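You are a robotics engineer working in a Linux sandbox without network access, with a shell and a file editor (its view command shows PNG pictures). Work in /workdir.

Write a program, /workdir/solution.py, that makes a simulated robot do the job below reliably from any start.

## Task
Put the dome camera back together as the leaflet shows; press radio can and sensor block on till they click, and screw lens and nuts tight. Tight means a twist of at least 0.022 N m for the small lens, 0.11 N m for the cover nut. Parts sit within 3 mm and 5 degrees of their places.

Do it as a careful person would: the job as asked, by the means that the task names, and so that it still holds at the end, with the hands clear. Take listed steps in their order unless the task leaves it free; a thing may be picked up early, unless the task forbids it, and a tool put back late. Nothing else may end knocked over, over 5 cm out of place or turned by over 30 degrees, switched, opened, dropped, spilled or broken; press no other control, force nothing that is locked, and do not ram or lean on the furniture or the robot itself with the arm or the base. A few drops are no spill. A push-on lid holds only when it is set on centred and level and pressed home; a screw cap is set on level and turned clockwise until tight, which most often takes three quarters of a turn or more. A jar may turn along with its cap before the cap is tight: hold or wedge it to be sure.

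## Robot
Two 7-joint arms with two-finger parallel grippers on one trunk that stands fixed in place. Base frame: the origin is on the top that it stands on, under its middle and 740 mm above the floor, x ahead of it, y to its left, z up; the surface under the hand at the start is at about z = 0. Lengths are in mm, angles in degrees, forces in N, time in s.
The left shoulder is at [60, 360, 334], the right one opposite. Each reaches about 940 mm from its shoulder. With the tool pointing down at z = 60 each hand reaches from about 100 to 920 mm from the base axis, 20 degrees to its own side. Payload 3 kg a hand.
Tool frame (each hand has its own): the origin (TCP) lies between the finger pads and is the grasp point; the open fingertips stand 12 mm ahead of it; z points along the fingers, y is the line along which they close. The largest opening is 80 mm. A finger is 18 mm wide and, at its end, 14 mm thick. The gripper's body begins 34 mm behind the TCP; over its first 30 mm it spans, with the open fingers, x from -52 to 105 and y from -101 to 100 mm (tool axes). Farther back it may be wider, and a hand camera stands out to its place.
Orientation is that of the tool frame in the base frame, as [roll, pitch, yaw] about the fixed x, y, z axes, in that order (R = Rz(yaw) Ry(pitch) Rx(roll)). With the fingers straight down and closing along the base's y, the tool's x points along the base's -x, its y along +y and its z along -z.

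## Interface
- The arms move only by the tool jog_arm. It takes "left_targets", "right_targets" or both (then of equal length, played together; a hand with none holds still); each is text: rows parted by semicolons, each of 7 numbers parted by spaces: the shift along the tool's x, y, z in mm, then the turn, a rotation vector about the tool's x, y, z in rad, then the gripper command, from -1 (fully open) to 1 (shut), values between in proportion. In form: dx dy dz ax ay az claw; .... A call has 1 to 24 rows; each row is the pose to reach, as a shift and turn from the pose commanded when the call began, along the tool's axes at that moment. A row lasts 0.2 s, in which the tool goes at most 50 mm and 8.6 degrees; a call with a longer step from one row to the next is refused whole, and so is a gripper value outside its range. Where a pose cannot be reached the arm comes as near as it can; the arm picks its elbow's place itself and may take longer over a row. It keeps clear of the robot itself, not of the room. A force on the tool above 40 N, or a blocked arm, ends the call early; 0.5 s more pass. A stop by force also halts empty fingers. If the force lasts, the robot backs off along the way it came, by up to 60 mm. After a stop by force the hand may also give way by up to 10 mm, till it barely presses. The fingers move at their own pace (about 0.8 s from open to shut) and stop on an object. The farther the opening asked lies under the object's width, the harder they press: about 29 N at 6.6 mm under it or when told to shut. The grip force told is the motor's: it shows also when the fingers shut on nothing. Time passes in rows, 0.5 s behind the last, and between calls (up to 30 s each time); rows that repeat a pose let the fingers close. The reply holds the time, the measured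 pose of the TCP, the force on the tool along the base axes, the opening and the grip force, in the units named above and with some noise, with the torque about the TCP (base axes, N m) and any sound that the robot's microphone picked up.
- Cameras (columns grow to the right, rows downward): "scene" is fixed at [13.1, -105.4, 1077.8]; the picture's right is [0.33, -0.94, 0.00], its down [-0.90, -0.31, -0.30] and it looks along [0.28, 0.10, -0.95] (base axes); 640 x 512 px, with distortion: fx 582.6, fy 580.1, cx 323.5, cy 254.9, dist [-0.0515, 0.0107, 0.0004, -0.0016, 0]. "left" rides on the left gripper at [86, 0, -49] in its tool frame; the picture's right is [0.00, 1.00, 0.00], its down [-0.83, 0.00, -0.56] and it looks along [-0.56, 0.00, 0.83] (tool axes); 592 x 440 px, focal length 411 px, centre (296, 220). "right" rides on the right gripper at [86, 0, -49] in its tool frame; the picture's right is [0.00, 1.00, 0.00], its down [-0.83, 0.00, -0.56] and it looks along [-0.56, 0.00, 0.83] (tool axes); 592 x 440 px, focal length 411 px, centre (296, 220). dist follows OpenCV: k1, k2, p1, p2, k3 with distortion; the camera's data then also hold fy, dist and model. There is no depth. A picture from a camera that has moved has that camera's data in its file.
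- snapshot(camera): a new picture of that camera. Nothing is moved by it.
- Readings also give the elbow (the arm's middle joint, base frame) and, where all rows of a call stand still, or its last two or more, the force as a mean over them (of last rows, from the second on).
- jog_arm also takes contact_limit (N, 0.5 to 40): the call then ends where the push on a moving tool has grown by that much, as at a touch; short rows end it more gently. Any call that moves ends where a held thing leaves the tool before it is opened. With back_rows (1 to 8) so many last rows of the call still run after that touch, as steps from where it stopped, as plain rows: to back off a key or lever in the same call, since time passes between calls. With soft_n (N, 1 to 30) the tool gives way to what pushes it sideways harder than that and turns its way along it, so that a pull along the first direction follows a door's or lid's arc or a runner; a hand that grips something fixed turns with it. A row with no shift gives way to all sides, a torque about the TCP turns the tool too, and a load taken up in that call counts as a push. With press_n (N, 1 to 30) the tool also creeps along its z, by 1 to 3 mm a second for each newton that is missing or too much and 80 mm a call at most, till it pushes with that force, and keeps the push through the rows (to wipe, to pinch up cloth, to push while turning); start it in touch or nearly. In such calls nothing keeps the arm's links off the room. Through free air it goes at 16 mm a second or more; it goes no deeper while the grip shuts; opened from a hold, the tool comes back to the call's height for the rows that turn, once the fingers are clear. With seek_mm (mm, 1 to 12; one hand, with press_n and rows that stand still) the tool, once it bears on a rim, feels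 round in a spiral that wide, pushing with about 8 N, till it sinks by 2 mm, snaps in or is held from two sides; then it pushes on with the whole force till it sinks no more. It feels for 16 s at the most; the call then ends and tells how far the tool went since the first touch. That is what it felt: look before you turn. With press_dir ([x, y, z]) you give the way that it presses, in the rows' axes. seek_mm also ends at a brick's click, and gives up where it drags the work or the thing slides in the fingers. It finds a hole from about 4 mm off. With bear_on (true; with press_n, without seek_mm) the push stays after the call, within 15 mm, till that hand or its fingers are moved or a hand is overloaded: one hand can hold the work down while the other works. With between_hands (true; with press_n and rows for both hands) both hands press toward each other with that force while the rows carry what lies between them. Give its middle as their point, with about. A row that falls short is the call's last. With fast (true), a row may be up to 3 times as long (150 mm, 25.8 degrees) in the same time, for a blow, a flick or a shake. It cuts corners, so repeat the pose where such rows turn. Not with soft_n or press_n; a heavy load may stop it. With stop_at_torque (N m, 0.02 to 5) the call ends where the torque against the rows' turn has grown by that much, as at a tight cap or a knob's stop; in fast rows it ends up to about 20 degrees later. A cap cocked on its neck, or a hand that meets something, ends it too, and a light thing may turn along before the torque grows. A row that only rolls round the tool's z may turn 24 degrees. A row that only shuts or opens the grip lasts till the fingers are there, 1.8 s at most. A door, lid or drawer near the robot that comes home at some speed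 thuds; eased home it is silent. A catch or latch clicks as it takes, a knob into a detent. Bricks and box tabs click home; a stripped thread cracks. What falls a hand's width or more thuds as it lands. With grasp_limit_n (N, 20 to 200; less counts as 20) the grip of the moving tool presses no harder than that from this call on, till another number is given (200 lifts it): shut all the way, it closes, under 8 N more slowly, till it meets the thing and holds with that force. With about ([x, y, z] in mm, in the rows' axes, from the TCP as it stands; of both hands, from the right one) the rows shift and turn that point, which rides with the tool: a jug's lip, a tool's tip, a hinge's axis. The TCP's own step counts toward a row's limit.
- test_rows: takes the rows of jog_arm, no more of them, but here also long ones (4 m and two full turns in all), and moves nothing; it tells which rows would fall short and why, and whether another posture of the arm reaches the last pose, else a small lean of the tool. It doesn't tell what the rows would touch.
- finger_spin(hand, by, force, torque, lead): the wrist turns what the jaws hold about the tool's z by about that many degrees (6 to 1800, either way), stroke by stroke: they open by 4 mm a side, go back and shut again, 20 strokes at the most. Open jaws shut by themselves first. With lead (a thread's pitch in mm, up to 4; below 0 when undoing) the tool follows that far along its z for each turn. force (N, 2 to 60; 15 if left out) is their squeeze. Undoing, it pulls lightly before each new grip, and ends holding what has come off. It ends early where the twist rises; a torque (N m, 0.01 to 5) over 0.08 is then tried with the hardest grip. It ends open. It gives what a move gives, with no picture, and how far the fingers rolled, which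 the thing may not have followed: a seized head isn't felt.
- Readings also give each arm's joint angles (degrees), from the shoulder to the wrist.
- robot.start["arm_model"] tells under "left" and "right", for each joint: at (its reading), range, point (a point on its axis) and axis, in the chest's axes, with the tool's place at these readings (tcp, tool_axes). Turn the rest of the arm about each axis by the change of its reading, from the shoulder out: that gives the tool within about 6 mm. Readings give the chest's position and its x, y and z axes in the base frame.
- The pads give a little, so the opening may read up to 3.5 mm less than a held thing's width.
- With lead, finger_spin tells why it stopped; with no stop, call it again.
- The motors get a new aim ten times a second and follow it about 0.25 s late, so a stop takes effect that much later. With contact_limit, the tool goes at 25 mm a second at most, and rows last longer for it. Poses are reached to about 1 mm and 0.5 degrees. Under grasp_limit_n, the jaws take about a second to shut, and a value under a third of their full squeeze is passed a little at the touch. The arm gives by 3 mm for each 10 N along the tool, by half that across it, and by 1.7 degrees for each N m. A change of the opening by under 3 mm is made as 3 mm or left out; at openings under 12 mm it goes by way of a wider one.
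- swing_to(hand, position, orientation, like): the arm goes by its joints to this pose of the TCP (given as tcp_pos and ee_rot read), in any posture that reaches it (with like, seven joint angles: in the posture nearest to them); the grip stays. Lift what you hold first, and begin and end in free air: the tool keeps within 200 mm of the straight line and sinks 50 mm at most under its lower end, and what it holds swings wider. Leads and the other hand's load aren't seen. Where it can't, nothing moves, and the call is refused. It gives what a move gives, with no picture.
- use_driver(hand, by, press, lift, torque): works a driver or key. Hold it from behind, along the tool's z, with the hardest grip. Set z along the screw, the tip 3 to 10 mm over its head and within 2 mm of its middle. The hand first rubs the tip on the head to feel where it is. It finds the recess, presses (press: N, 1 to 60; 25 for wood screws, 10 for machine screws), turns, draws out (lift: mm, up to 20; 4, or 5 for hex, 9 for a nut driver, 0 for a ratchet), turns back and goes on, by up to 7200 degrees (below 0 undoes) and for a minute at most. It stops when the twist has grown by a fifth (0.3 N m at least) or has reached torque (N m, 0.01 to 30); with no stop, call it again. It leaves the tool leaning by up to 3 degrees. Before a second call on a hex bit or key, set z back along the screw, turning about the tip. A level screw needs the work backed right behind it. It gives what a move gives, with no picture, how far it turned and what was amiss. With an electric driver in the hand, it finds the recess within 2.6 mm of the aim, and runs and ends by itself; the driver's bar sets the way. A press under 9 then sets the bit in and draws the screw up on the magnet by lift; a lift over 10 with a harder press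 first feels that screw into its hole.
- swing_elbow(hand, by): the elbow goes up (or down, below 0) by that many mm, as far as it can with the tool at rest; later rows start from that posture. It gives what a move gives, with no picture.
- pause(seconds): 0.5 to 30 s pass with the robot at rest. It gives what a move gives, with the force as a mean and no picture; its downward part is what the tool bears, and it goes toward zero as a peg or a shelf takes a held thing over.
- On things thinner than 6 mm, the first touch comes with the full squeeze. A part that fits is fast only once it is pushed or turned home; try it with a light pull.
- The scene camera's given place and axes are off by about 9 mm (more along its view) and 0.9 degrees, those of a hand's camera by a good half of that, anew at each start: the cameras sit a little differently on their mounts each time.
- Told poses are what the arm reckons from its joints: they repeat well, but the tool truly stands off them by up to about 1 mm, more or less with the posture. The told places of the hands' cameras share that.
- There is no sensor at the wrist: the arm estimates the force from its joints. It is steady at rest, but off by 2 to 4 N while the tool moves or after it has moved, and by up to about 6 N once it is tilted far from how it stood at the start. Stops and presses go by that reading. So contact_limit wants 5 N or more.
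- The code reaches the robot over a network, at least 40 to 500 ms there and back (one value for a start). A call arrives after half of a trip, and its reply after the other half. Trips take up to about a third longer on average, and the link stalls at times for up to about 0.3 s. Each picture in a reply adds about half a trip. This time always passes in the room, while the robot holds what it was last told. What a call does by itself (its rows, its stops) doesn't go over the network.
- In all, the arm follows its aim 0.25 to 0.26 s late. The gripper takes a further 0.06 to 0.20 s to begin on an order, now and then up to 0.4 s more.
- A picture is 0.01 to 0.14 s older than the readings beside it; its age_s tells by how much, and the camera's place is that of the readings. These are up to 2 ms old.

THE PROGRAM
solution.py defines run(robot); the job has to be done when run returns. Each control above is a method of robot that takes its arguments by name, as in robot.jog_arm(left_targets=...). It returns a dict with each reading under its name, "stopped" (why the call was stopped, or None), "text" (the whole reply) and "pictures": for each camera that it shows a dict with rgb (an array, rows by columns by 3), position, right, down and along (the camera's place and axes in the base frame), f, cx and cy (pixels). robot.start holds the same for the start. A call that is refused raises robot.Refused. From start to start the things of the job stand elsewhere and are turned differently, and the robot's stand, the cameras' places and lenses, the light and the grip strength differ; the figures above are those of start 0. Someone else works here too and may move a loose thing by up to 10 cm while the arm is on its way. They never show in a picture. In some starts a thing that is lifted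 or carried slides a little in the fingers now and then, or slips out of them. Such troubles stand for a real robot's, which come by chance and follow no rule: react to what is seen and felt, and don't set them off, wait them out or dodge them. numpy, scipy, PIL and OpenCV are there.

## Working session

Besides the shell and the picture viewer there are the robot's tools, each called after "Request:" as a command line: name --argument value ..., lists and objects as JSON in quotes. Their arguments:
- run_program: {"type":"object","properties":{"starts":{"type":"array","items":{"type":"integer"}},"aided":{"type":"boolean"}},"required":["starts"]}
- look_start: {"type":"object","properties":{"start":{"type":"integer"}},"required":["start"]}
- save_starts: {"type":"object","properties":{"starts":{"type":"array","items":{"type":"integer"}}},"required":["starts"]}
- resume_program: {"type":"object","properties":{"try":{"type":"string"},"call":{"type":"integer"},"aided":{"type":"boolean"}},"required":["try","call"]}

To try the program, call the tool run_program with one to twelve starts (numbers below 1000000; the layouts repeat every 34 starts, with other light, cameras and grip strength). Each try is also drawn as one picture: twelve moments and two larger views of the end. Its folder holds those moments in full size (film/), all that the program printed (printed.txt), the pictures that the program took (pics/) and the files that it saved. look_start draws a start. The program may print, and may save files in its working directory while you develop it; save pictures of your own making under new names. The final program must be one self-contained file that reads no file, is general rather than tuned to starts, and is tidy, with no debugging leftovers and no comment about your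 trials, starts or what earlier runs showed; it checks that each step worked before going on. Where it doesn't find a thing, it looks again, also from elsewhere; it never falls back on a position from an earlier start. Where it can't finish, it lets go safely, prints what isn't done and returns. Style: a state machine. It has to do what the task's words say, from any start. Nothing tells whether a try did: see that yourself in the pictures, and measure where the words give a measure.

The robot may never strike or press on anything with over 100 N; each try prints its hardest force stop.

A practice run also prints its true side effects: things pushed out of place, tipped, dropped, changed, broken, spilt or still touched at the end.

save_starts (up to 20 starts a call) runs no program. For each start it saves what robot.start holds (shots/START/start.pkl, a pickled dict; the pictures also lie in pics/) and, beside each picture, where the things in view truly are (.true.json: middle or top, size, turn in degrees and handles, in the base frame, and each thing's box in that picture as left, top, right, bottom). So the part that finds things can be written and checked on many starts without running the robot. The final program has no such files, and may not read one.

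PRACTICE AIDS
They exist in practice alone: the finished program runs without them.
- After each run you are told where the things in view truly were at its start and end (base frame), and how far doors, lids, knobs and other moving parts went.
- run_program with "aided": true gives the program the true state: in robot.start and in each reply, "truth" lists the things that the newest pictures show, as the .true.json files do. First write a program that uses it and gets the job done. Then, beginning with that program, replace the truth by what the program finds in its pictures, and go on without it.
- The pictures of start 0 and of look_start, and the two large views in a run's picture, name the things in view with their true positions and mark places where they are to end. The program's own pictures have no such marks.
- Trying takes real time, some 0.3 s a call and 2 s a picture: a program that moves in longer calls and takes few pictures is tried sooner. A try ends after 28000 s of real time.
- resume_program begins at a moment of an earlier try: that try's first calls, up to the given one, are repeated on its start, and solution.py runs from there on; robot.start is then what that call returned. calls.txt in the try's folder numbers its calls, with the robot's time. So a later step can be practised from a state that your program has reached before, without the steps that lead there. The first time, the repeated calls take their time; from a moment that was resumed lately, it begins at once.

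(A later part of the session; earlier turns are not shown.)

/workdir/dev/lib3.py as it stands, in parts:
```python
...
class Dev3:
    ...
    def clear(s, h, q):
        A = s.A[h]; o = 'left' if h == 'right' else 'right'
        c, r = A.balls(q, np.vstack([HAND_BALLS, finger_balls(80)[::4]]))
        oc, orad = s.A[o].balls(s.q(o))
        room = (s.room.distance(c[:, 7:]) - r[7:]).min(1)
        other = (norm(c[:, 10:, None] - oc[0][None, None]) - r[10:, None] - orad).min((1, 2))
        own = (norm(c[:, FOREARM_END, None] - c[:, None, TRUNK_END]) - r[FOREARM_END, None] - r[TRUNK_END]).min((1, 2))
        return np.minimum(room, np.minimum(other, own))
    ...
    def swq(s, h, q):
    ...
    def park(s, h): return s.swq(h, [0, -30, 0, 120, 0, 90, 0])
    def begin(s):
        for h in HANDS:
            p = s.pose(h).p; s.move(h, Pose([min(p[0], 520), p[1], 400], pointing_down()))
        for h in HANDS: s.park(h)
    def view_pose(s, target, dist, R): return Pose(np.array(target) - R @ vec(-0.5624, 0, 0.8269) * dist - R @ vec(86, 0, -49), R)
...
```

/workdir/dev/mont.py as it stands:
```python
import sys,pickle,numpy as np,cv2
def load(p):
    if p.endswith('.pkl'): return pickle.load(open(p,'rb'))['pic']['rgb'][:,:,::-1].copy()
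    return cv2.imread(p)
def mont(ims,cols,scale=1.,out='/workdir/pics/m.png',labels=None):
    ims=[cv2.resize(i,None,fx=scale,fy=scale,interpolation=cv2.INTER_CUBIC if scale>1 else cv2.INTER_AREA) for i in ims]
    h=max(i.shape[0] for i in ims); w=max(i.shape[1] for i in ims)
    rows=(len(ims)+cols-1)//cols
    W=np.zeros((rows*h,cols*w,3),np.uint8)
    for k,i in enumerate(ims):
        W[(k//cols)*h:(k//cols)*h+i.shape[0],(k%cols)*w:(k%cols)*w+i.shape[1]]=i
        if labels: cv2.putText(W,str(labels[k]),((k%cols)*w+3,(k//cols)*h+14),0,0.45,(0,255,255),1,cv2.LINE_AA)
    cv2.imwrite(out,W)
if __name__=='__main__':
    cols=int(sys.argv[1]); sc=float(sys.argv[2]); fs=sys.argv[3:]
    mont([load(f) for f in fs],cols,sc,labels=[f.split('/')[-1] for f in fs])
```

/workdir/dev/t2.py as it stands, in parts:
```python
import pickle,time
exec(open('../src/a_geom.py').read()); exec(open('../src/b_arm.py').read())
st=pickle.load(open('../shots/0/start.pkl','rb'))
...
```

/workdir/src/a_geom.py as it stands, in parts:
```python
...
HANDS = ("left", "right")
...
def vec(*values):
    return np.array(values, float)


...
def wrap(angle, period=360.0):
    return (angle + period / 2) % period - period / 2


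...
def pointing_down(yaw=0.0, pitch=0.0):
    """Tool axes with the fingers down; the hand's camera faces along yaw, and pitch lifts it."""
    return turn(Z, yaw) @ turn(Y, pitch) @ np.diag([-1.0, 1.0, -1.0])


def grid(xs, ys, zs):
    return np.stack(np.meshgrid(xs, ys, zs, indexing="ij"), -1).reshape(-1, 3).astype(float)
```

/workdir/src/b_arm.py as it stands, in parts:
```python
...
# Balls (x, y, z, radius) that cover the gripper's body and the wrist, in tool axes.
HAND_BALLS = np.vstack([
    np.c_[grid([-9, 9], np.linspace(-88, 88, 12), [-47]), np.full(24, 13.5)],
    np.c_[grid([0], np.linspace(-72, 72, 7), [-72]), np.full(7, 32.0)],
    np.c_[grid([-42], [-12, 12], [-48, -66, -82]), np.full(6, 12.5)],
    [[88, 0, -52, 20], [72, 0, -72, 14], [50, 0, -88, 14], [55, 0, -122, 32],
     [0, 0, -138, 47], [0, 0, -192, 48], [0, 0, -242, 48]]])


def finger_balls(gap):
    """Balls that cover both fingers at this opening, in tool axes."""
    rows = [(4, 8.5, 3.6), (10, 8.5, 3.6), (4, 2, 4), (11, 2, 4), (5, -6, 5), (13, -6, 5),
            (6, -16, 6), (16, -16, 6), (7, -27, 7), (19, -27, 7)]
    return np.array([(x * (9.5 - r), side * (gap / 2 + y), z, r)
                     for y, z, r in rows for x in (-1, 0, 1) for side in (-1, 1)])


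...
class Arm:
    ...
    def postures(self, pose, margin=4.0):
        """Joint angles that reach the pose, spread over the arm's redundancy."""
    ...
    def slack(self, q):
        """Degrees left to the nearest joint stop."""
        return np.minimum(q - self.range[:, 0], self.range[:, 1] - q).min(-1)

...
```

View /workdir/pics/m.png

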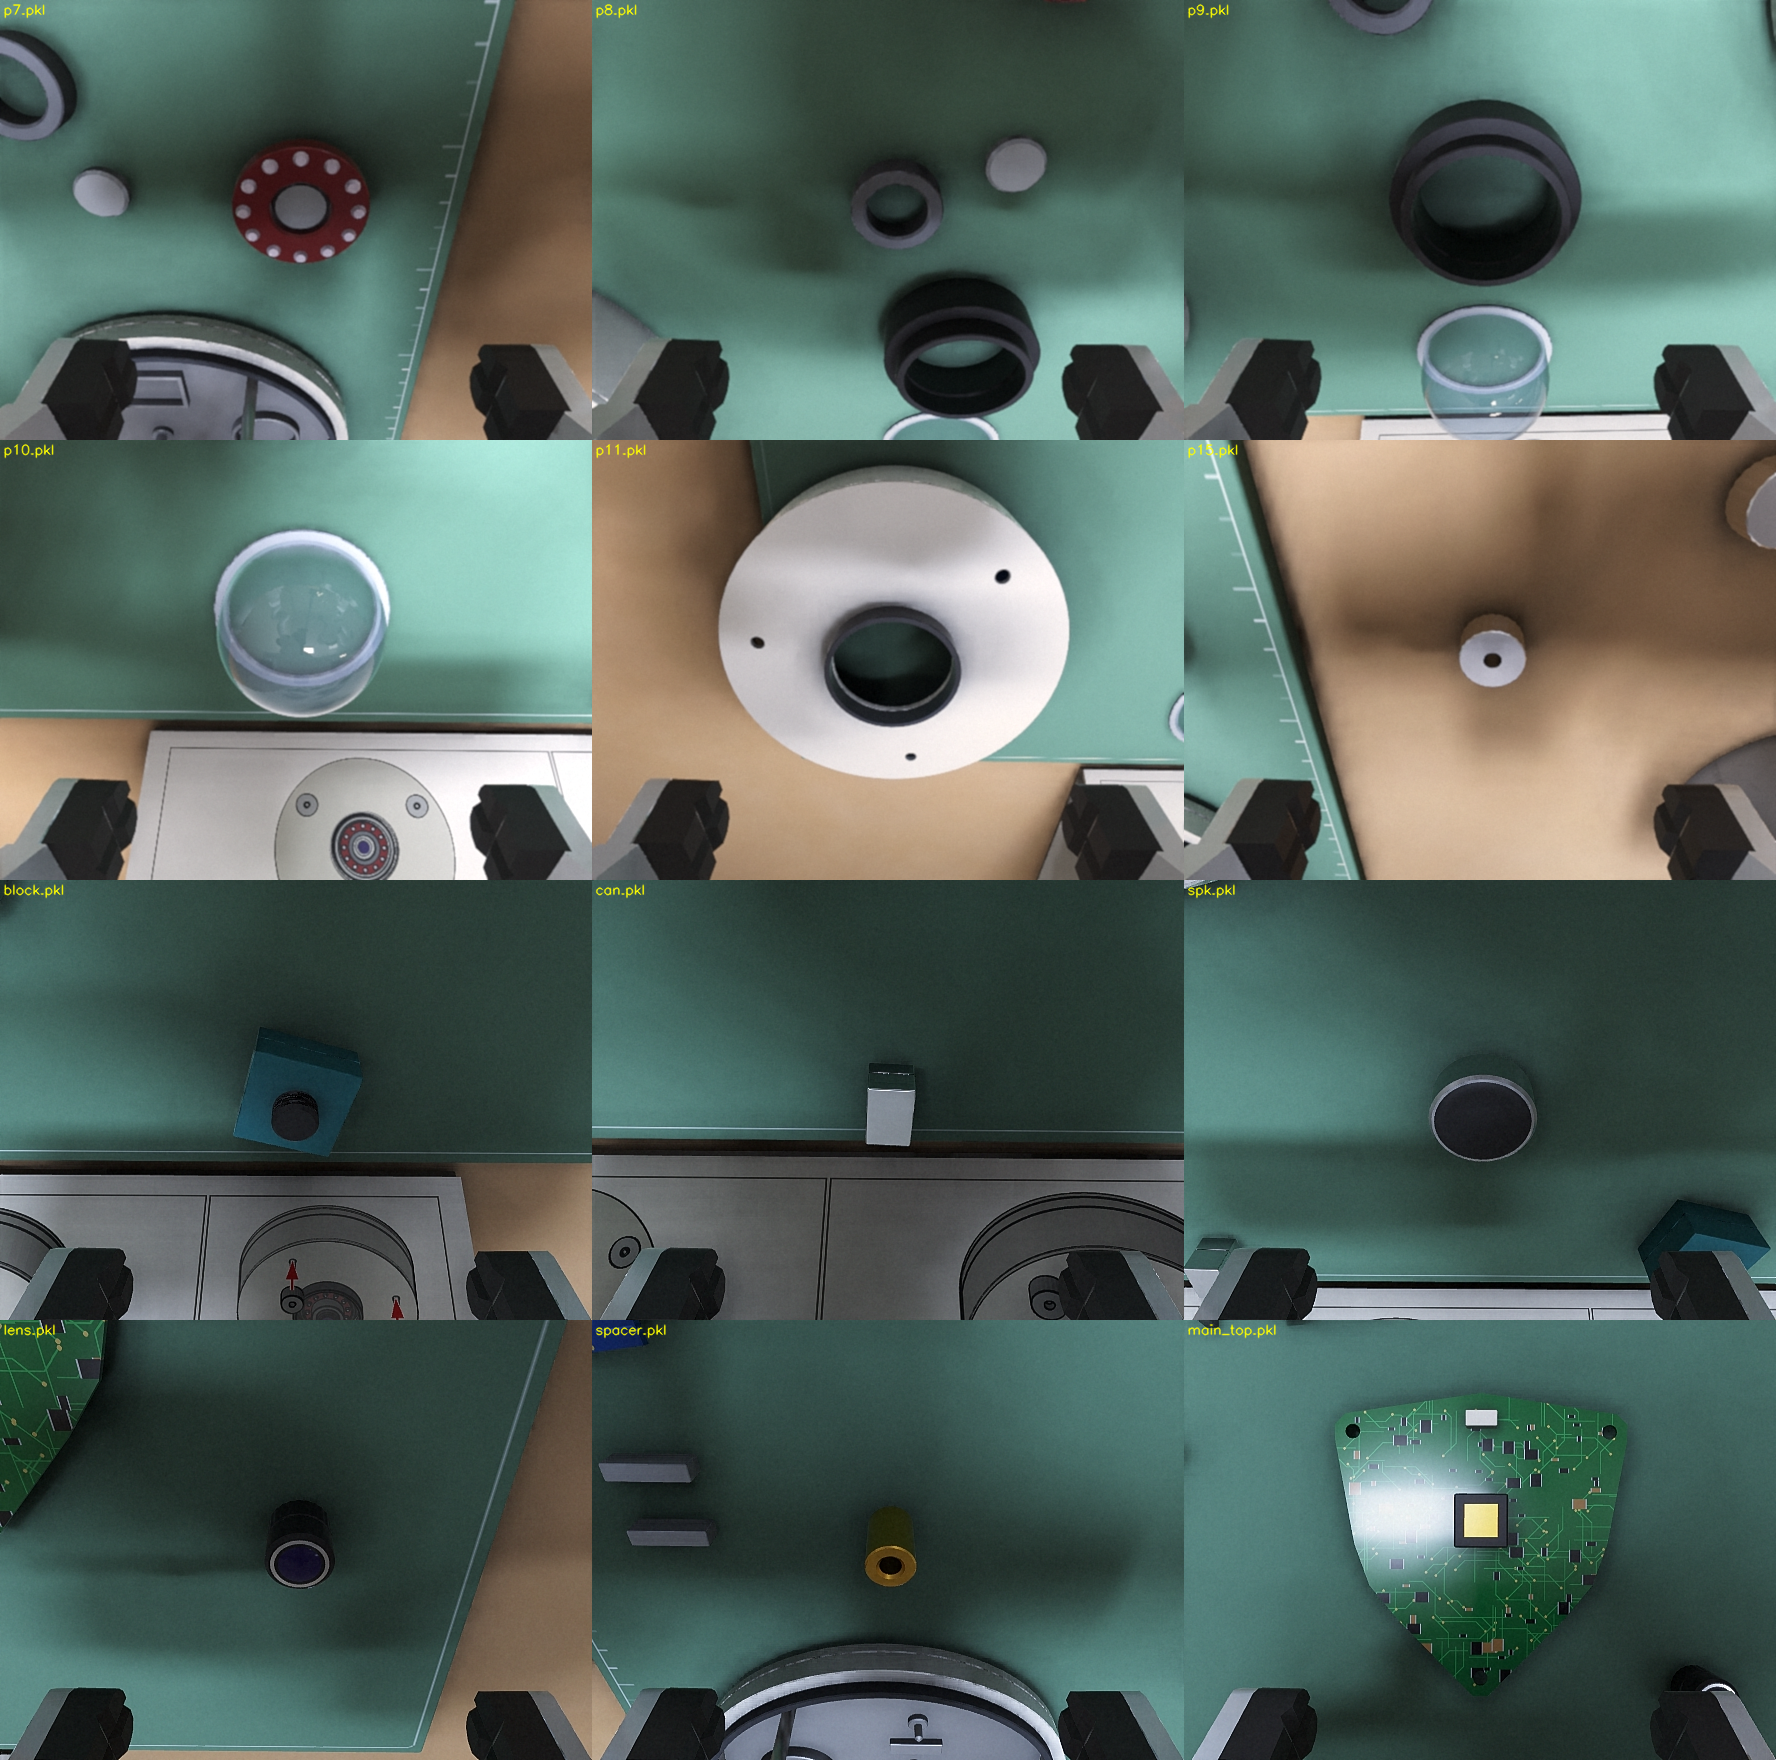

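```bash
cd /workdir/dev; python3 mont.py 4 0.5 ../runs/004_start0/l*.pkl; ls ../pics
```

```text
a.png
m.png
r0a.png
r0b.png
r1a.png
r1b.png
r2a.png
r2b.png
```

View /workdir/pics/m.png

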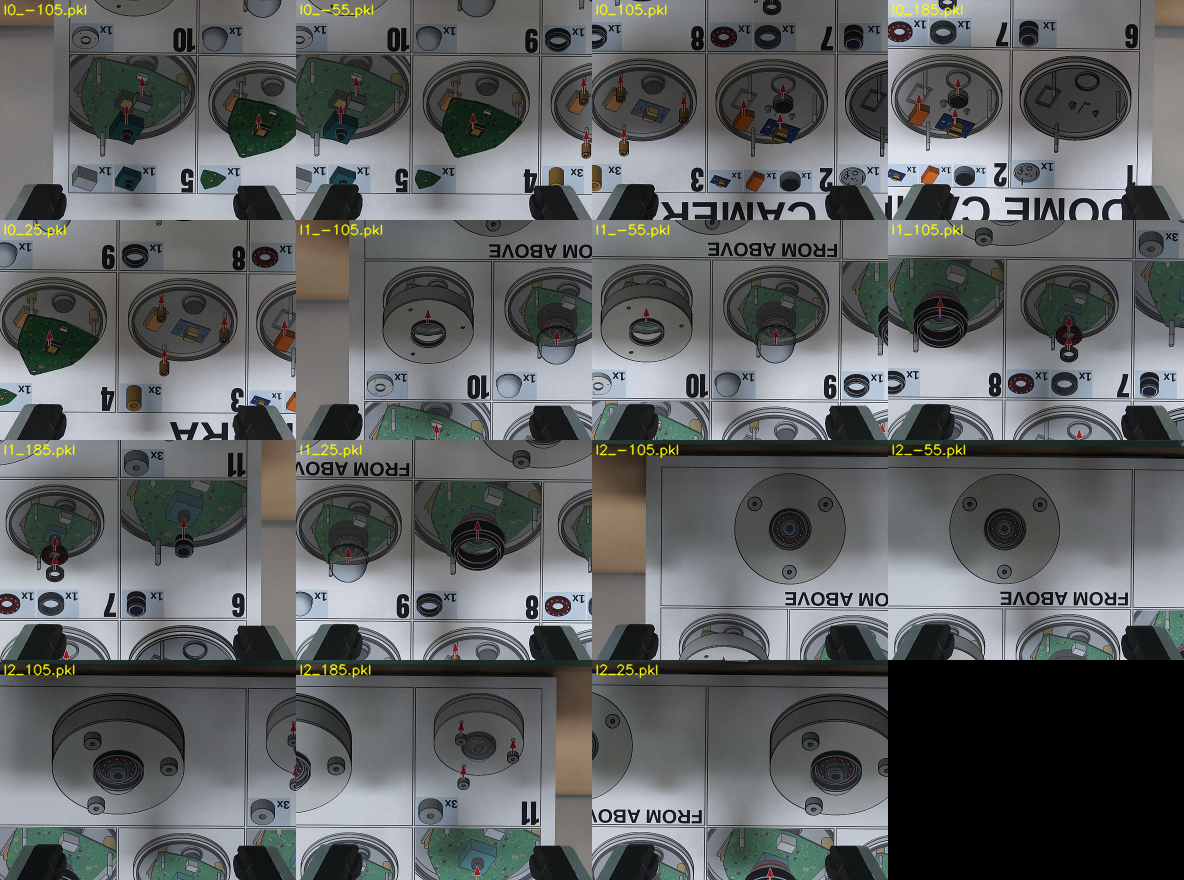

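```bash
cd /workdir; cat > dev/t3.py <<'E'
import json,numpy as np,cv2
P={}
for s in range(34):
    seen=[]
    for cam in ('scene','left','right'):
        for x in json.load(open(f'shots/{s}/pics/000_{cam}.true.json'))['things']:
            if (x['name'],x['centre']) not in seen: seen.append((x['name'],x['centre']))
    c=[v for n,v in seen if n=='camera mainboard'][0]; b=np.array([c[0]-39,c[1]-255,0])
    for n,v in seen: P.setdefault(n,[]).append(np.r_[np.array(v)-b,v[:2]])
for n,v in P.items():
    v=np.array(v); print(n,len(v),'rel',v[:,:2].min(0),v[:,:2].max(0),'abs',v[:,3:].min(0),v[:,3:].max(0))
import sys; sys.path.insert(0,'dev')
from mont import mont
mont([cv2.imread(f'shots/{s}/pics/000_scene.png') for s in (1,2,5,11,16,17,21,23,24,26,30,33)],4,0.7)
E
python3 dev/t3.py
```

```text
power board 34 rel [-159. -199.] [-19. 339.] abs [ 101. -254.] [281. 276.]
desiccant block 34 rel [-283. -148.] [-19. 379.] abs [  17. -287.] [281. 362.]
small loudspeaker 34 rel [ 37. -60.] [192. 216.] abs [ 315. -169.] [492. 163.]
brass spacer 99 rel [-285. -145.] [ 27. 385.] abs [   4. -250.] [327. 423.]
camera mainboard 34 rel [ 39. 255.] [ 39. 255.] abs [289. 100.] [339. 300.]
infrared ring 34 rel [ -55. -135.] [ -55. -135.] abs [ 195. -290.] [245. -90.]
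lens hood 34 rel [  10. -279.] [226. 112.] abs [ 260. -399.] [526.   7.]
black liner 34 rel [  37. -206.] [180. 126.] abs [ 335. -361.] [480. 122.]
clear bubble 34 rel [  47. -215.] [181. 137.] abs [ 347. -291.] [481.  82.]
dome cover 34 rel [  13. -399.] [ 177. -290.] abs [ 306. -538.] [ 469. -255.]
radio can 33 rel [  37. -116.] [207. 211.] abs [ 337. -221.] [507. 250.]
sensor block 34 rel [ 56. -74.] [194. 218.] abs [ 330. -179.] [494. 242.]
small lens 34 rel [ 37. 221.] [211. 378.] abs [337. 150.] [502. 387.]
cover nut 37 rel [-236. -271.] [ -5. 104.] abs [  14. -354.] [295.  49.]
dome camera leaflet 1 rel [325.   0.] [325.   0.] abs [625. -55.] [625. -55.]
```

View /workdir/pics/m.png

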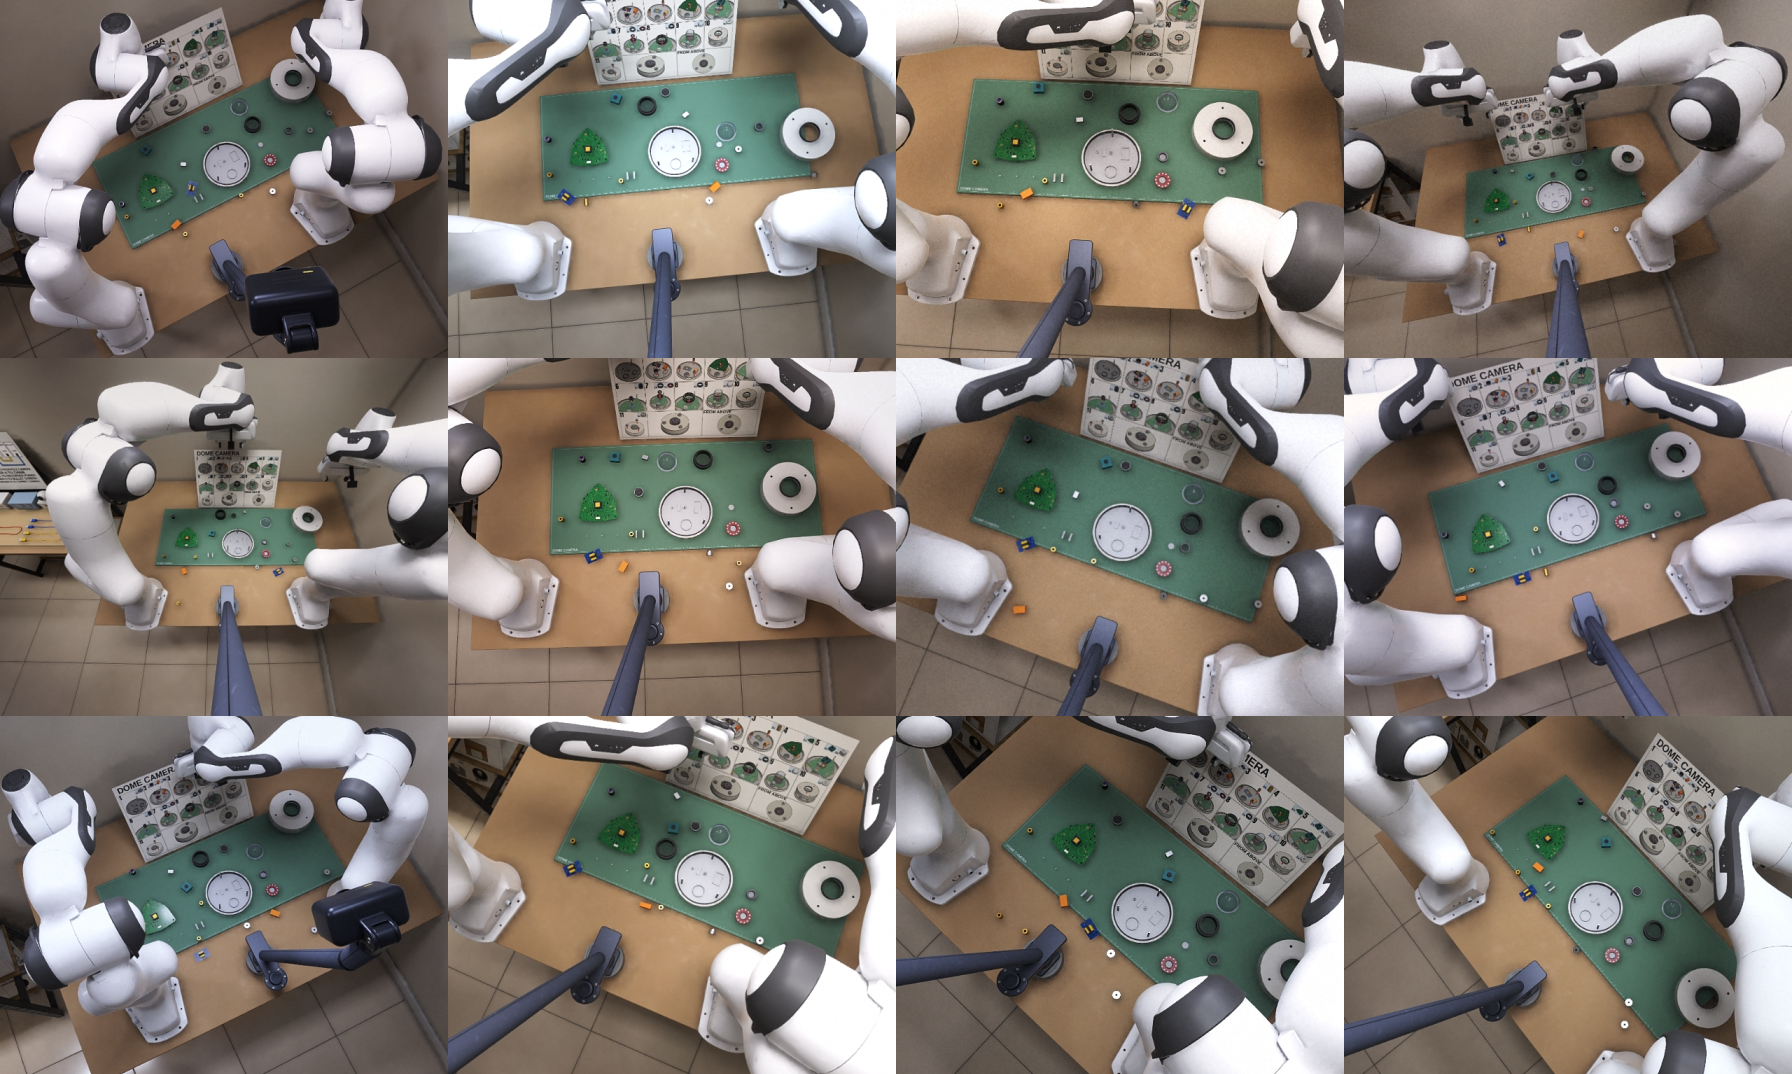

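```bash
cd /workdir/dev; python3 - <<'E'
import re
s=open('../src/b_arm.py').read()
old=s[s.index('HAND_BALLS = np.vstack(['):s.index('def finger_balls')]
new='''HAND_BALLS = np.vstack([
    np.c_[grid([-9, 9], np.linspace(-89, 89, 12), [-47]), np.full(24, 13.5)],
    np.c_[grid([0], np.linspace(-78, 78, 7), [-76]), np.full(7, 26.0)],
    np.c_[grid([-42], [-10, 10], [-52, -72]), np.full(4, 13.0)],
    np.c_[grid([0], [-68, 68], [-130]), np.full(2, 30.0)],
    [[88, 0, -52, 20], [72, 0, -72, 14], [50, 0, -88, 14], [0, 0, -138, 47], [0, 0, -192, 48], [0, 0, -242, 48]]])


'''
open('../src/b_arm.py','w').write(s.replace(old,new))
E
cat > lib4.py <<'E'
def plan_view(d, cands, hands=HANDS):
    best = None
    for h in hands:
        for pen, T in cands:
            q = d.A[h].postures(T)
            if not len(q): continue
            base = np.abs(q[:, 2]) + np.abs(q[:, 4]) + 8 * np.maximum(0, 12 - d.A[h].slack(q)) + 0.2 * np.abs(q - d.q(h)).max(1) + pen
            k = np.argsort(base)[:40:2]; q = q[k]; base = base[k]
            if best and base[0] > best[0]: continue
            c = d.clear(h, q); cost = base + 5 * np.maximum(0, 30 - c) + 1e4 * (c < 8); i = cost.argmin()
            if cost[i] < 1e4 and (not best or cost[i] < best[0]): best = (cost[i], h, q[i], T)
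    return best
PARK = np.array([0, -30, 0, 120, 0, 90, 0.])
def use(d, h):
    o = 'left' if h == 'right' else 'right'
    if np.abs(d.q(o) - PARK).max() > 6: d.park(o)
def plan_parked(d, cands, hands=HANDS):
    q0 = d.q; d.q = lambda h: PARK
    try: return plan_view(d, cands, hands)
    finally: d.q = q0
E
cat > e5.py <<'E'
import time, json
def run(robot):
    d = Dev3(robot); d.room.top = 60.; d.begin(); B = d.base; truth = {}
    def snap(h, name):
        r = d.r.snapshot(camera=h); pic = r['pictures'][h]
        x = {k: v for k, v in r.items() if k != 'pictures'}; x['pic'] = pic; x['hand'] = h; x['last'] = {k: v for k, v in d.last.items() if k != 'pictures'}
        pickle.dump(x, open(name + '.pkl', 'wb'))
        for t in r.get('truth', []): truth[(t['name'], tuple(t['centre']))] = t
    for k, (h, x, y) in enumerate([('left', -140, 280), ('left', 90, 280), ('left', 90, -10), ('left', -150, -10), ('right', 90, -300), ('right', -140, -280)]):
        c = [(3 * abs(p - 34) + 0.5 * abs(wrap(yaw, 180)), d.view_pose(B + vec(x, y, 0), 330, pointing_down(yaw, p))) for yaw in range(0, 360, 30) for p in (34, 20, 48, 6)]
        b = plan_parked(d, c, [h])
        if not b: print('no view', k); continue
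        use(d, h); print(k, h, round(b[0]), b[3].p.round(), b[2].round()); d.swq(h, b[2]); snap(h, 'sv%d' % k)
    pickle.dump(list(truth.values()), open('truth.pkl', 'wb'))
    print(len(truth), d.last['clock'])
E
cat ../src/a_geom.py ../src/b_arm.py arm0.py lib3.py lib4.py e5.py > ../solution.py
```

```text
(no output)
```

Request:
run_program --starts '[0,2,5,11,17,23,24,25]' --aided true

```text
start 0: the program ran to its end; ended at 21 s after 17 calls; force stops 0; side effects: none; picture: runs/008_start0/film.png
truly, at the start (base frame, mm): power board middle [230.0, 241.0, 17.0], turned -82.0 degrees; desiccant block middle [184.0, 299.0, 12.0], turned -134.0 degrees; small loudspeaker middle [429.0, 120.0, 14.0], turned -167.0 degrees; brass spacer middle [302.0, 171.0, 18.0], turned 96.0 degrees; brass spacer middle [167.0, 206.0, 10.0], turned -107.0 degrees; brass spacer middle [211.0, 405.0, 18.0], turned -118.0 degrees; camera mainboard middle [339.0, 300.0, 20.0], turned -90.0 degrees; infrared ring middle [245.0, -90.0, 18.0], turned -90.0 degrees; lens hood middle [323.0, -125.0, 13.0], turned -152.0 degrees; black liner middle [385.0, -100.0, 20.0], turned -90.0 degrees; clear bubble middle [470.0, -100.0, 27.0], turned -90.0 degrees; dome cover middle [419.0, -295.0, 30.0], turned 45.0 degrees; radio can middle [501.0, 24.0, 14.0], turned -3.0 degrees; sensor block middle [487.0, 196.0, 19.0], turned -16.0 degrees; small lens middle [397.0, 387.0, 17.0], turned 159.0 degrees; cover nut middle [127.0, -86.0, 7.0], turned -65.0 degrees
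truly, at the end (base frame, mm): power board middle [230.0, 241.0, 17.0], turned -82.0 degrees; desiccant block middle [184.0, 299.0, 12.0], turned -134.0 degrees; small loudspeaker middle [429.0, 120.0, 14.0], turned -167.0 degrees; brass spacer middle [302.0, 171.0, 18.0], turned 96.0 degrees; brass spacer middle [167.0, 206.0, 10.0], turned -107.0 degrees; brass spacer middle [211.0, 405.0, 18.0], turned -118.0 degrees; camera mainboard middle [339.0, 300.0, 20.0], turned -90.0 degrees; infrared ring middle [245.0, -90.0, 18.0], turned -90.0 degrees; black liner middle [385.0, -100.0, 20.0], turned -90.0 degrees; clear bubble middle [470.0, -100.0, 27.0], turned -90.0 degrees; dome cover middle [419.0, -295.0, 30.0], turned 45.0 degrees; radio can middle [501.0, 24.0, 14.0], turned -3.0 degrees; sensor block middle [487.0, 196.0, 19.0], turned -16.0 degrees; small lens middle [397.0, 387.0, 17.0], turned 159.0 degrees; cover nut middle [127.0, -86.0, 7.0], turned -65.0 degrees; cover nut middle [57.0, -130.0, 7.0], turned 59.0 degrees
0 left 62 [260. 325. 224.] [ 15. -18. -10. 157.   2.  89.   6.]
1 left 33 [433. 325. 241.] [-20.  -2.  25. 133.   3.  83.   3.]
2 left 28 [433.  35. 241.] [ 32.  14.   2. 113.  18.  83.  27.]
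3 left 51 [193.  35. 241.] [ 44. -15.  11. 149.  31.  71.  37.]
4 right 59 [ 373. -255.  244.] [ 23. -20.  -8. 151.   3.  68.  15.]
5 right 48 [ 197. -214.  241.] [ 37. -34.   4. 164.   8.  84.   6.]
16 20.9

start 2: the program ran to its end; ended at 20 s after 17 calls; force stops 0; side effects: none; picture: runs/008_start2/film.png
truly, at the start (base frame, mm): power board middle [194.0, 274.0, 15.0], turned 49.0 degrees; desiccant block middle [184.0, -163.0, 12.0], turned -139.0 degrees; small loudspeaker middle [488.0, -45.0, 14.0], turned 150.0 degrees; brass spacer middle [174.0, 218.0, 6.0], turned 91.0 degrees; brass spacer middle [225.0, 108.0, 18.0], turned 59.0 degrees; brass spacer middle [263.0, 316.0, 18.0], turned -93.0 degrees; camera mainboard middle [339.0, 200.0, 20.0], turned -90.0 degrees; infrared ring middle [245.0, -190.0, 18.0], turned -90.0 degrees; lens hood middle [353.0, -316.0, 13.0], turned 116.0 degrees; black liner middle [450.0, 15.0, 20.0], turned -90.0 degrees; clear bubble middle [348.0, -216.0, 27.0], turned 83.0 degrees; dome cover middle [313.0, -454.0, 30.0], turned 76.0 degrees; radio can middle [410.0, -99.0, 14.0], turned -56.0 degrees; sensor block middle [483.0, 107.0, 19.0], turned 65.0 degrees; small lens middle [374.0, 320.0, 17.0], turned 9.0 degrees; cover nut middle [145.0, -142.0, 7.0], turned 2.0 degrees
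truly, at the end (base frame, mm): power board middle [194.0, 274.0, 15.0], turned 49.0 degrees; desiccant block middle [184.0, -163.0, 12.0], turned -139.0 degrees; small loudspeaker middle [488.0, -45.0, 14.0], turned 150.0 degrees; brass spacer middle [174.0, 218.0, 6.0], turned 91.0 degrees; brass spacer middle [225.0, 108.0, 18.0], turned 59.0 degrees; brass spacer middle [263.0, 316.0, 18.0], turned -93.0 degrees; camera mainboard middle [339.0, 200.0, 20.0], turned -90.0 degrees; infrared ring middle [245.0, -190.0, 18.0], turned -90.0 degrees; lens hood middle [353.0, -316.0, 13.0], turned 116.0 degrees; black liner middle [450.0, 15.0, 20.0], turned -90.0 degrees; clear bubble middle [348.0, -216.0, 27.0], turned 83.0 degrees; dome cover middle [313.0, -454.0, 30.0], turned 76.0 degrees; radio can middle [410.0, -99.0, 14.0], turned -56.0 degrees; sensor block middle [483.0, 107.0, 19.0], turned 65.0 degrees; small lens middle [374.0, 320.0, 17.0], turned 9.0 degrees; cover nut middle [145.0, -142.0, 7.0], turned 2.0 degrees
0 left 38 [197. 204. 241.] [ 40. -33.   3. 163.   8.  84.   8.]
1 left 26 [427. 204. 241.] [ 26.   2.  -2. 128.  -3.  84.  -4.]
2 left 35 [433. -65. 241.] [39. 24.  3. 99. 21. 84. 35.]
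3 left 60 [187. -86. 241.] [ 49.   9.  18. 121.  18.  79.  30.]
4 right 18 [ 433. -355.  241.] [ 13.  -2. -13. 133.   0.  83.   1.]
5 right 55 [ 260. -335.  224.] [  8. -18.  -4. 157.   2.  90.   4.]
16 19.4

start 5: the program ran to its end; ended at 22 s after 17 calls; force stops 0; side effects: none; picture: runs/008_start5/film.png
truly, at the start (base frame, mm): power board middle [174.0, -254.0, 12.0], turned -28.0 degrees; desiccant block middle [194.0, 157.0, 14.0], turned 32.0 degrees; small loudspeaker middle [478.0, 19.0, 14.0], turned 49.0 degrees; brass spacer middle [160.0, 222.0, 10.0], turned 36.0 degrees; brass spacer middle [228.0, 112.0, 18.0], turned -27.0 degrees; brass spacer middle [269.0, 299.0, 18.0], turned -94.0 degrees; camera mainboard middle [339.0, 200.0, 20.0], turned -90.0 degrees; infrared ring middle [245.0, -190.0, 18.0], turned -90.0 degrees; lens hood middle [310.0, -190.0, 13.0], turned -90.0 degrees; black liner middle [427.0, -97.0, 20.0], turned 80.0 degrees; clear bubble middle [470.0, -200.0, 27.0], turned -90.0 degrees; dome cover middle [385.0, -345.0, 30.0], turned -90.0 degrees; radio can middle [403.0, 36.0, 14.0], turned 99.0 degrees; sensor block middle [494.0, 155.0, 19.0], turned -175.0 degrees; small lens middle [448.0, 257.0, 17.0], turned -153.0 degrees; cover nut middle [181.0, -125.0, 10.0], turned -104.0 degrees
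truly, at the end (base frame, mm): power board middle [174.0, -254.0, 12.0], turned -28.0 degrees; desiccant block middle [194.0, 157.0, 14.0], turned 32.0 degrees; small loudspeaker middle [478.0, 19.0, 14.0], turned 49.0 degrees; brass spacer middle [160.0, 222.0, 10.0], turned 36.0 degrees; brass spacer middle [228.0, 112.0, 18.0], turned -27.0 degrees; brass spacer middle [269.0, 299.0, 18.0], turned -94.0 degrees; camera mainboard middle [339.0, 200.0, 20.0], turned -90.0 degrees; infrared ring middle [245.0, -190.0, 18.0], turned -90.0 degrees; lens hood middle [310.0, -190.0, 13.0], turned -90.0 degrees; black liner middle [427.0, -97.0, 20.0], turned 80.0 degrees; clear bubble middle [470.0, -200.0, 27.0], turned -90.0 degrees; dome cover middle [385.0, -345.0, 30.0], turned -90.0 degrees; radio can middle [403.0, 36.0, 14.0], turned 99.0 degrees; sensor block middle [494.0, 155.0, 19.0], turned -175.0 degrees; small lens middle [448.0, 257.0, 17.0], turned -153.0 degrees; cover nut middle [181.0, -125.0, 10.0], turned -104.0 degrees
0 left 38 [197. 204. 241.] [ 40. -33.   3. 163.   8.  84.   8.]
1 left 26 [427. 204. 241.] [ 26.   2.  -1. 128.  -3.  84.  -4.]
2 left 35 [433. -65. 241.] [39. 24.  3. 99. 21. 84. 35.]
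3 left 60 [187. -86. 241.] [ 49.   9.  18. 121.  18.  79.  30.]
4 right 18 [ 433. -355.  241.] [ 13.  -2. -12. 133.   0.  83.   1.]
5 right 55 [ 260. -335.  224.] [  8. -18.  -4. 157.   2.  90.   4.]
16 22.0

start 11: the program ran to its end; ended at 23 s after 17 calls; force stops 0; side effects: none; picture: runs/008_start11/film.png
truly, at the start (base frame, mm): power board middle [157.0, 242.0, 7.0], turned 13.0 degrees; desiccant block middle [112.0, -87.0, 6.0], turned -127.0 degrees; small loudspeaker middle [416.0, -19.0, 14.0], turned -70.0 degrees; brass spacer middle [176.0, 123.0, 6.0], turned -86.0 degrees; brass spacer middle [306.0, 167.0, 18.0], turned 96.0 degrees; brass spacer middle [255.0, 341.0, 18.0], turned 42.0 degrees; camera mainboard middle [339.0, 250.0, 20.0], turned -90.0 degrees; infrared ring middle [245.0, -140.0, 18.0], turned -90.0 degrees; lens hood middle [526.0, -255.0, 10.0], turned -109.0 degrees; black liner middle [385.0, -150.0, 20.0], turned -90.0 degrees; clear bubble middle [470.0, -150.0, 27.0], turned -90.0 degrees; dome cover middle [417.0, -387.0, 30.0], turned -86.0 degrees; radio can middle [473.0, 169.0, 14.0], turned 65.0 degrees; sensor block middle [427.0, 90.0, 19.0], turned -146.0 degrees; small lens middle [490.0, 254.0, 17.0], turned 57.0 degrees; cover nut middle [101.0, -235.0, 7.0], turned 32.0 degrees
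truly, at the end (base frame, mm): power board middle [157.0, 242.0, 7.0], turned 13.0 degrees; desiccant block middle [112.0, -87.0, 6.0], turned -127.0 degrees; small loudspeaker middle [416.0, -19.0, 14.0], turned -70.0 degrees; brass spacer middle [176.0, 123.0, 6.0], turned -86.0 degrees; brass spacer middle [306.0, 167.0, 18.0], turned 96.0 degrees; brass spacer middle [255.0, 341.0, 18.0], turned 42.0 degrees; camera mainboard middle [339.0, 250.0, 20.0], turned -90.0 degrees; infrared ring middle [245.0, -140.0, 18.0], turned -90.0 degrees; lens hood middle [526.0, -255.0, 10.0], turned -109.0 degrees; black liner middle [385.0, -150.0, 20.0], turned -90.0 degrees; clear bubble middle [470.0, -150.0, 27.0], turned -90.0 degrees; dome cover middle [417.0, -387.0, 30.0], turned -86.0 degrees; radio can middle [473.0, 169.0, 14.0], turned 65.0 degrees; sensor block middle [427.0, 90.0, 19.0], turned -146.0 degrees; small lens middle [490.0, 254.0, 17.0], turned 57.0 degrees; cover nut middle [101.0, -235.0, 7.0], turned 32.0 degrees
0 left 69 [246. 225. 224.] [ 36. -13.  -2. 152.   2.  89.   3.]
1 left 55 [427. 296. 241.] [ 21.  -6. -19. 138.  16.  78.  25.]
2 left 33 [433. -15. 241.] [ 34.  18.   4. 107.  19.  83.  31.]
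3 left 57 [193. -15. 241.] [ 43.  -8.  16. 142.  33.  69.  40.]
4 right 39 [ 427. -326.  241.] [ -6.  -5.   3. 138.  16.  79.  20.]
5 right 66 [ 260. -285.  224.] [ 21. -17. -10. 156.   7.  88.  10.]
16 22.6

start 17: the program ran to its end; ended at 22 s after 17 calls; force stops 0; side effects: none; picture: runs/008_start17/film.png
truly, at the start (base frame, mm): power board middle [129.0, 166.0, 12.0], turned -70.0 degrees; desiccant block middle [98.0, 80.0, 6.0], turned -121.0 degrees; small loudspeaker middle [315.0, 30.0, 14.0], turned -90.0 degrees; brass spacer middle [95.0, -250.0, 10.0], turned -86.0 degrees; brass spacer middle [188.0, 53.0, 18.0], turned 115.0 degrees; brass spacer middle [241.0, 257.0, 18.0], turned -135.0 degrees; camera mainboard middle [289.0, 150.0, 20.0], turned -90.0 degrees; infrared ring middle [195.0, -240.0, 18.0], turned -90.0 degrees; lens hood middle [444.0, -365.0, 13.0], turned 9.0 degrees; black liner middle [410.0, -164.0, 20.0], turned -120.0 degrees; clear bubble middle [409.0, -56.0, 27.0], turned -28.0 degrees; dome cover middle [306.0, -408.0, 30.0], turned 90.0 degrees; radio can middle [423.0, 9.0, 14.0], turned -107.0 degrees; sensor block middle [428.0, 99.0, 19.0], turned 173.0 degrees; small lens middle [426.0, 198.0, 17.0], turned -34.0 degrees; cover nut middle [127.0, -170.0, 10.0], turned 85.0 degrees
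truly, at the end (base frame, mm): power board middle [129.0, 166.0, 12.0], turned -70.0 degrees; desiccant block middle [98.0, 80.0, 6.0], turned -121.0 degrees; small loudspeaker middle [315.0, 30.0, 14.0], turned -90.0 degrees; brass spacer middle [95.0, -250.0, 10.0], turned -86.0 degrees; brass spacer middle [188.0, 53.0, 18.0], turned 115.0 degrees; brass spacer middle [241.0, 257.0, 18.0], turned -135.0 degrees; camera mainboard middle [289.0, 150.0, 20.0], turned -90.0 degrees; infrared ring middle [195.0, -240.0, 18.0], turned -90.0 degrees; lens hood middle [444.0, -365.0, 13.0], turned 9.0 degrees; black liner middle [410.0, -164.0, 20.0], turned -120.0 degrees; clear bubble middle [409.0, -56.0, 27.0], turned -28.0 degrees; dome cover middle [306.0, -408.0, 30.0], turned 90.0 degrees; radio can middle [423.0, 9.0, 14.0], turned -107.0 degrees; sensor block middle [428.0, 99.0, 19.0], turned 173.0 degrees; small lens middle [426.0, 198.0, 17.0], turned -34.0 degrees; cover nut middle [127.0, -170.0, 10.0], turned 85.0 degrees
0 left 43 [147. 154. 241.] [ 55. -32.   0. 162.  14.  81.  19.]
1 left 53 [377. 196. 241.] [ 23. -11.  -8. 145.  23.  73.  34.]
2 left 41 [ 377. -136.  241.] [53. 32. -1. 84. 13. 95. 20.]
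3 left 70 [ 143. -115.  241.] [ 86.   3. -17. 130.  36.  66.  49.]
4 right 11 [ 383. -405.  241.] [-10. -10.   4. 142.  -3.  82.  -5.]
5 right 83 [ 210. -385.  224.] [ -9. -28.   4. 165.  -2.  91.  -5.]
16 22.1

start 23: the program ran to its end; ended at 24 s after 17 calls; force stops 0; side effects: none; picture: runs/008_start23/film.png
truly, at the start (base frame, mm): power board middle [175.0, 142.0, 11.0], turned -88.0 degrees; desiccant block middle [174.0, 324.0, 9.0], turned -146.0 degrees; small loudspeaker middle [492.0, -16.0, 14.0], turned -118.0 degrees; brass spacer middle [301.0, 61.0, 18.0], turned -160.0 degrees; brass spacer middle [171.0, 71.0, 6.0], turned 85.0 degrees; brass spacer middle [241.0, 272.0, 18.0], turned 56.0 degrees; camera mainboard middle [339.0, 200.0, 20.0], turned -90.0 degrees; infrared ring middle [245.0, -190.0, 18.0], turned -90.0 degrees; lens hood middle [310.0, -190.0, 13.0], turned -90.0 degrees; black liner middle [370.0, -189.0, 20.0], turned -6.0 degrees; clear bubble middle [468.0, -149.0, 27.0], turned -28.0 degrees; dome cover middle [394.0, -422.0, 30.0], turned -35.0 degrees; radio can middle [474.0, 118.0, 14.0], turned -161.0 degrees; sensor block middle [447.0, -38.0, 19.0], turned 3.0 degrees; small lens middle [369.0, 323.0, 17.0], turned 127.0 degrees; cover nut middle [267.0, -281.0, 15.0], turned -179.0 degrees
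truly, at the end (base frame, mm): power board middle [175.0, 142.0, 11.0], turned -88.0 degrees; desiccant block middle [174.0, 324.0, 9.0], turned -146.0 degrees; small loudspeaker middle [492.0, -16.0, 14.0], turned -118.0 degrees; brass spacer middle [301.0, 61.0, 18.0], turned -160.0 degrees; brass spacer middle [171.0, 71.0, 6.0], turned 85.0 degrees; brass spacer middle [241.0, 272.0, 18.0], turned 56.0 degrees; camera mainboard middle [339.0, 200.0, 20.0], turned -90.0 degrees; infrared ring middle [245.0, -190.0, 18.0], turned -90.0 degrees; lens hood middle [310.0, -190.0, 13.0], turned -90.0 degrees; black liner middle [370.0, -189.0, 20.0], turned -6.0 degrees; clear bubble middle [468.0, -149.0, 27.0], turned -28.0 degrees; dome cover middle [394.0, -422.0, 30.0], turned -35.0 degrees; radio can middle [474.0, 118.0, 14.0], turned -161.0 degrees; sensor block middle [447.0, -38.0, 19.0], turned 3.0 degrees; small lens middle [369.0, 323.0, 17.0], turned 127.0 degrees; cover nut middle [267.0, -281.0, 15.0], turned -179.0 degrees
0 left 39 [197. 204. 241.] [ 40. -33.   3. 163.   8.  84.   8.]
1 left 26 [427. 204. 241.] [ 26.   2.  -1. 128.  -3.  84.  -4.]
2 left 35 [433. -65. 241.] [39. 23.  3. 99. 21. 84. 35.]
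3 left 60 [187. -86. 241.] [ 49.   9.  18. 121.  18.  79.  30.]
4 right 18 [ 433. -355.  241.] [ 13.  -2. -13. 133.   0.  83.   1.]
5 right 55 [ 260. -335.  224.] [  8. -18.  -4. 157.   2.  90.   4.]
16 23.5

start 24: the program ran to its end; ended at 21 s after 17 calls; force stops 0; side effects: none; picture: runs/008_start24/film.png
truly, at the start (base frame, mm): power board middle [101.0, 164.0, 7.0], turned 91.0 degrees; desiccant block middle [121.0, -113.0, 6.0], turned -47.0 degrees; small loudspeaker middle [404.0, -61.0, 14.0], turned 89.0 degrees; brass spacer middle [149.0, 151.0, 18.0], turned 105.0 degrees; brass spacer middle [255.0, 94.0, 18.0], turned 129.0 degrees; camera mainboard middle [289.0, 250.0, 20.0], turned -90.0 degrees; infrared ring middle [195.0, -140.0, 18.0], turned -90.0 degrees; lens hood middle [260.0, -140.0, 13.0], turned -90.0 degrees; black liner middle [404.0, 29.0, 20.0], turned 125.0 degrees; clear bubble middle [350.0, -154.0, 27.0], turned -60.0 degrees; dome cover middle [427.0, -336.0, 30.0], turned 121.0 degrees; radio can middle [405.0, 140.0, 14.0], turned -117.0 degrees; sensor block middle [330.0, 114.0, 19.0], turned -157.0 degrees; small lens middle [461.0, 257.0, 17.0], turned -153.0 degrees; cover nut middle [14.0, -201.0, 7.0], turned 111.0 degrees; cover nut middle [123.0, -10.0, 7.0], turned -154.0 degrees
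truly, at the end (base frame, mm): power board middle [101.0, 164.0, 7.0], turned 91.0 degrees; desiccant block middle [121.0, -113.0, 6.0], turned -47.0 degrees; small loudspeaker middle [404.0, -61.0, 14.0], turned 89.0 degrees; brass spacer middle [149.0, 151.0, 18.0], turned 105.0 degrees; brass spacer middle [255.0, 94.0, 18.0], turned 129.0 degrees; camera mainboard middle [289.0, 250.0, 20.0], turned -90.0 degrees; infrared ring middle [195.0, -140.0, 18.0], turned -90.0 degrees; lens hood middle [260.0, -140.0, 13.0], turned -90.0 degrees; black liner middle [404.0, 29.0, 20.0], turned 125.0 degrees; clear bubble middle [350.0, -154.0, 27.0], turned -60.0 degrees; dome cover middle [427.0, -336.0, 30.0], turned 121.0 degrees; radio can middle [405.0, 140.0, 14.0], turned -117.0 degrees; sensor block middle [330.0, 114.0, 19.0], turned -157.0 degrees; small lens middle [461.0, 257.0, 17.0], turned -153.0 degrees; cover nut middle [14.0, -201.0, 7.0], turned 111.0 degrees; cover nut middle [123.0, -10.0, 7.0], turned -154.0 degrees
0 left 76 [196. 225. 224.] [ 34. -21.   4. 159.   7.  90.   4.]
1 left 32 [383. 275. 241.] [ -9.  -9.  20. 141.   9.  82.   6.]
2 left 40 [377. -36. 241.] [ 51.  19.  -4. 106.  11.  89.  14.]
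3 left 49 [143. -15. 241.] [ 67. -12.  -2. 147.  33.  65.  45.]
4 right 17 [ 383. -305.  241.] [ 17. -10. -10. 142.   3.  81.   7.]
5 right 80 [ 196. -235.  224.] [ 29. -22.   8. 160.   7.  90.   2.]
17 20.6

start 25: the program ran to its end; ended at 22 s after 17 calls; force stops 0; side effects: none; picture: runs/008_start25/film.png
truly, at the start (base frame, mm): power board middle [146.0, 103.0, 7.0], turned -92.0 degrees; desiccant block middle [200.0, 80.0, 14.0], turned -106.0 degrees; small loudspeaker middle [413.0, -169.0, 14.0], turned -170.0 degrees; brass spacer middle [141.0, 12.0, 10.0], turned -155.0 degrees; brass spacer middle [192.0, 200.0, 18.0], turned -159.0 degrees; brass spacer middle [256.0, 202.0, 18.0], turned 151.0 degrees; camera mainboard middle [339.0, 100.0, 20.0], turned -90.0 degrees; infrared ring middle [245.0, -290.0, 18.0], turned -90.0 degrees; lens hood middle [319.0, -329.0, 13.0], turned 1.0 degrees; black liner middle [451.0, -361.0, 20.0], turned -141.0 degrees; clear bubble middle [471.0, -165.0, 27.0], turned 91.0 degrees; dome cover middle [350.0, -537.0, 30.0], turned -177.0 degrees; radio can middle [496.0, 28.0, 14.0], turned -30.0 degrees; sensor block middle [368.0, -35.0, 19.0], turned 31.0 degrees; small lens middle [369.0, 183.0, 17.0], turned -128.0 degrees; cover nut middle [200.0, -342.0, 15.0], turned -55.0 degrees
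truly, at the end (base frame, mm): power board middle [146.0, 103.0, 7.0], turned -92.0 degrees; desiccant block middle [200.0, 80.0, 14.0], turned -106.0 degrees; small loudspeaker middle [413.0, -169.0, 14.0], turned -170.0 degrees; brass spacer middle [141.0, 12.0, 10.0], turned -155.0 degrees; brass spacer middle [192.0, 200.0, 18.0], turned -159.0 degrees; brass spacer middle [256.0, 202.0, 18.0], turned 151.0 degrees; camera mainboard middle [339.0, 100.0, 20.0], turned -90.0 degrees; infrared ring middle [245.0, -290.0, 18.0], turned -90.0 degrees; lens hood middle [319.0, -329.0, 13.0], turned 1.0 degrees; black liner middle [451.0, -361.0, 20.0], turned -141.0 degrees; clear bubble middle [471.0, -165.0, 27.0], turned 91.0 degrees; dome cover middle [350.0, -537.0, 30.0], turned -177.0 degrees; radio can middle [496.0, 28.0, 14.0], turned -30.0 degrees; sensor block middle [368.0, -35.0, 19.0], turned 31.0 degrees; small lens middle [369.0, 183.0, 17.0], turned -128.0 degrees; cover nut middle [200.0, -342.0, 15.0], turned -55.0 degrees
0 left 35 [203. 125. 241.] [ 47. -26.  -3. 159.  22.  74.  33.]
1 left 34 [427. 104. 241.] [ 41.  10.  -7. 118.   3.  86.   2.]
2 left 43 [ 433. -165.  241.] [50. 37. -4. 78. 26. 90. 41.]
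3 left 51 [ 187. -186.  241.] [ 68.  23.   1. 100.  20.  85.  33.]
4 right 57 [ 373. -455.  244.] [-20. -20.   6. 151.  -3.  68. -13.]
5 right 66 [ 260. -435.  224.] [-21. -17.  10. 156.  -7.  88. -10.]
16 21.9
```

```bash
ls /workdir/runs
```

```text
002_start1
004_start0
005_start0
006_start0
007_start0
008_start0
008_start11
008_start17
008_start2
008_start23
008_start24
008_start25
008_start5
```

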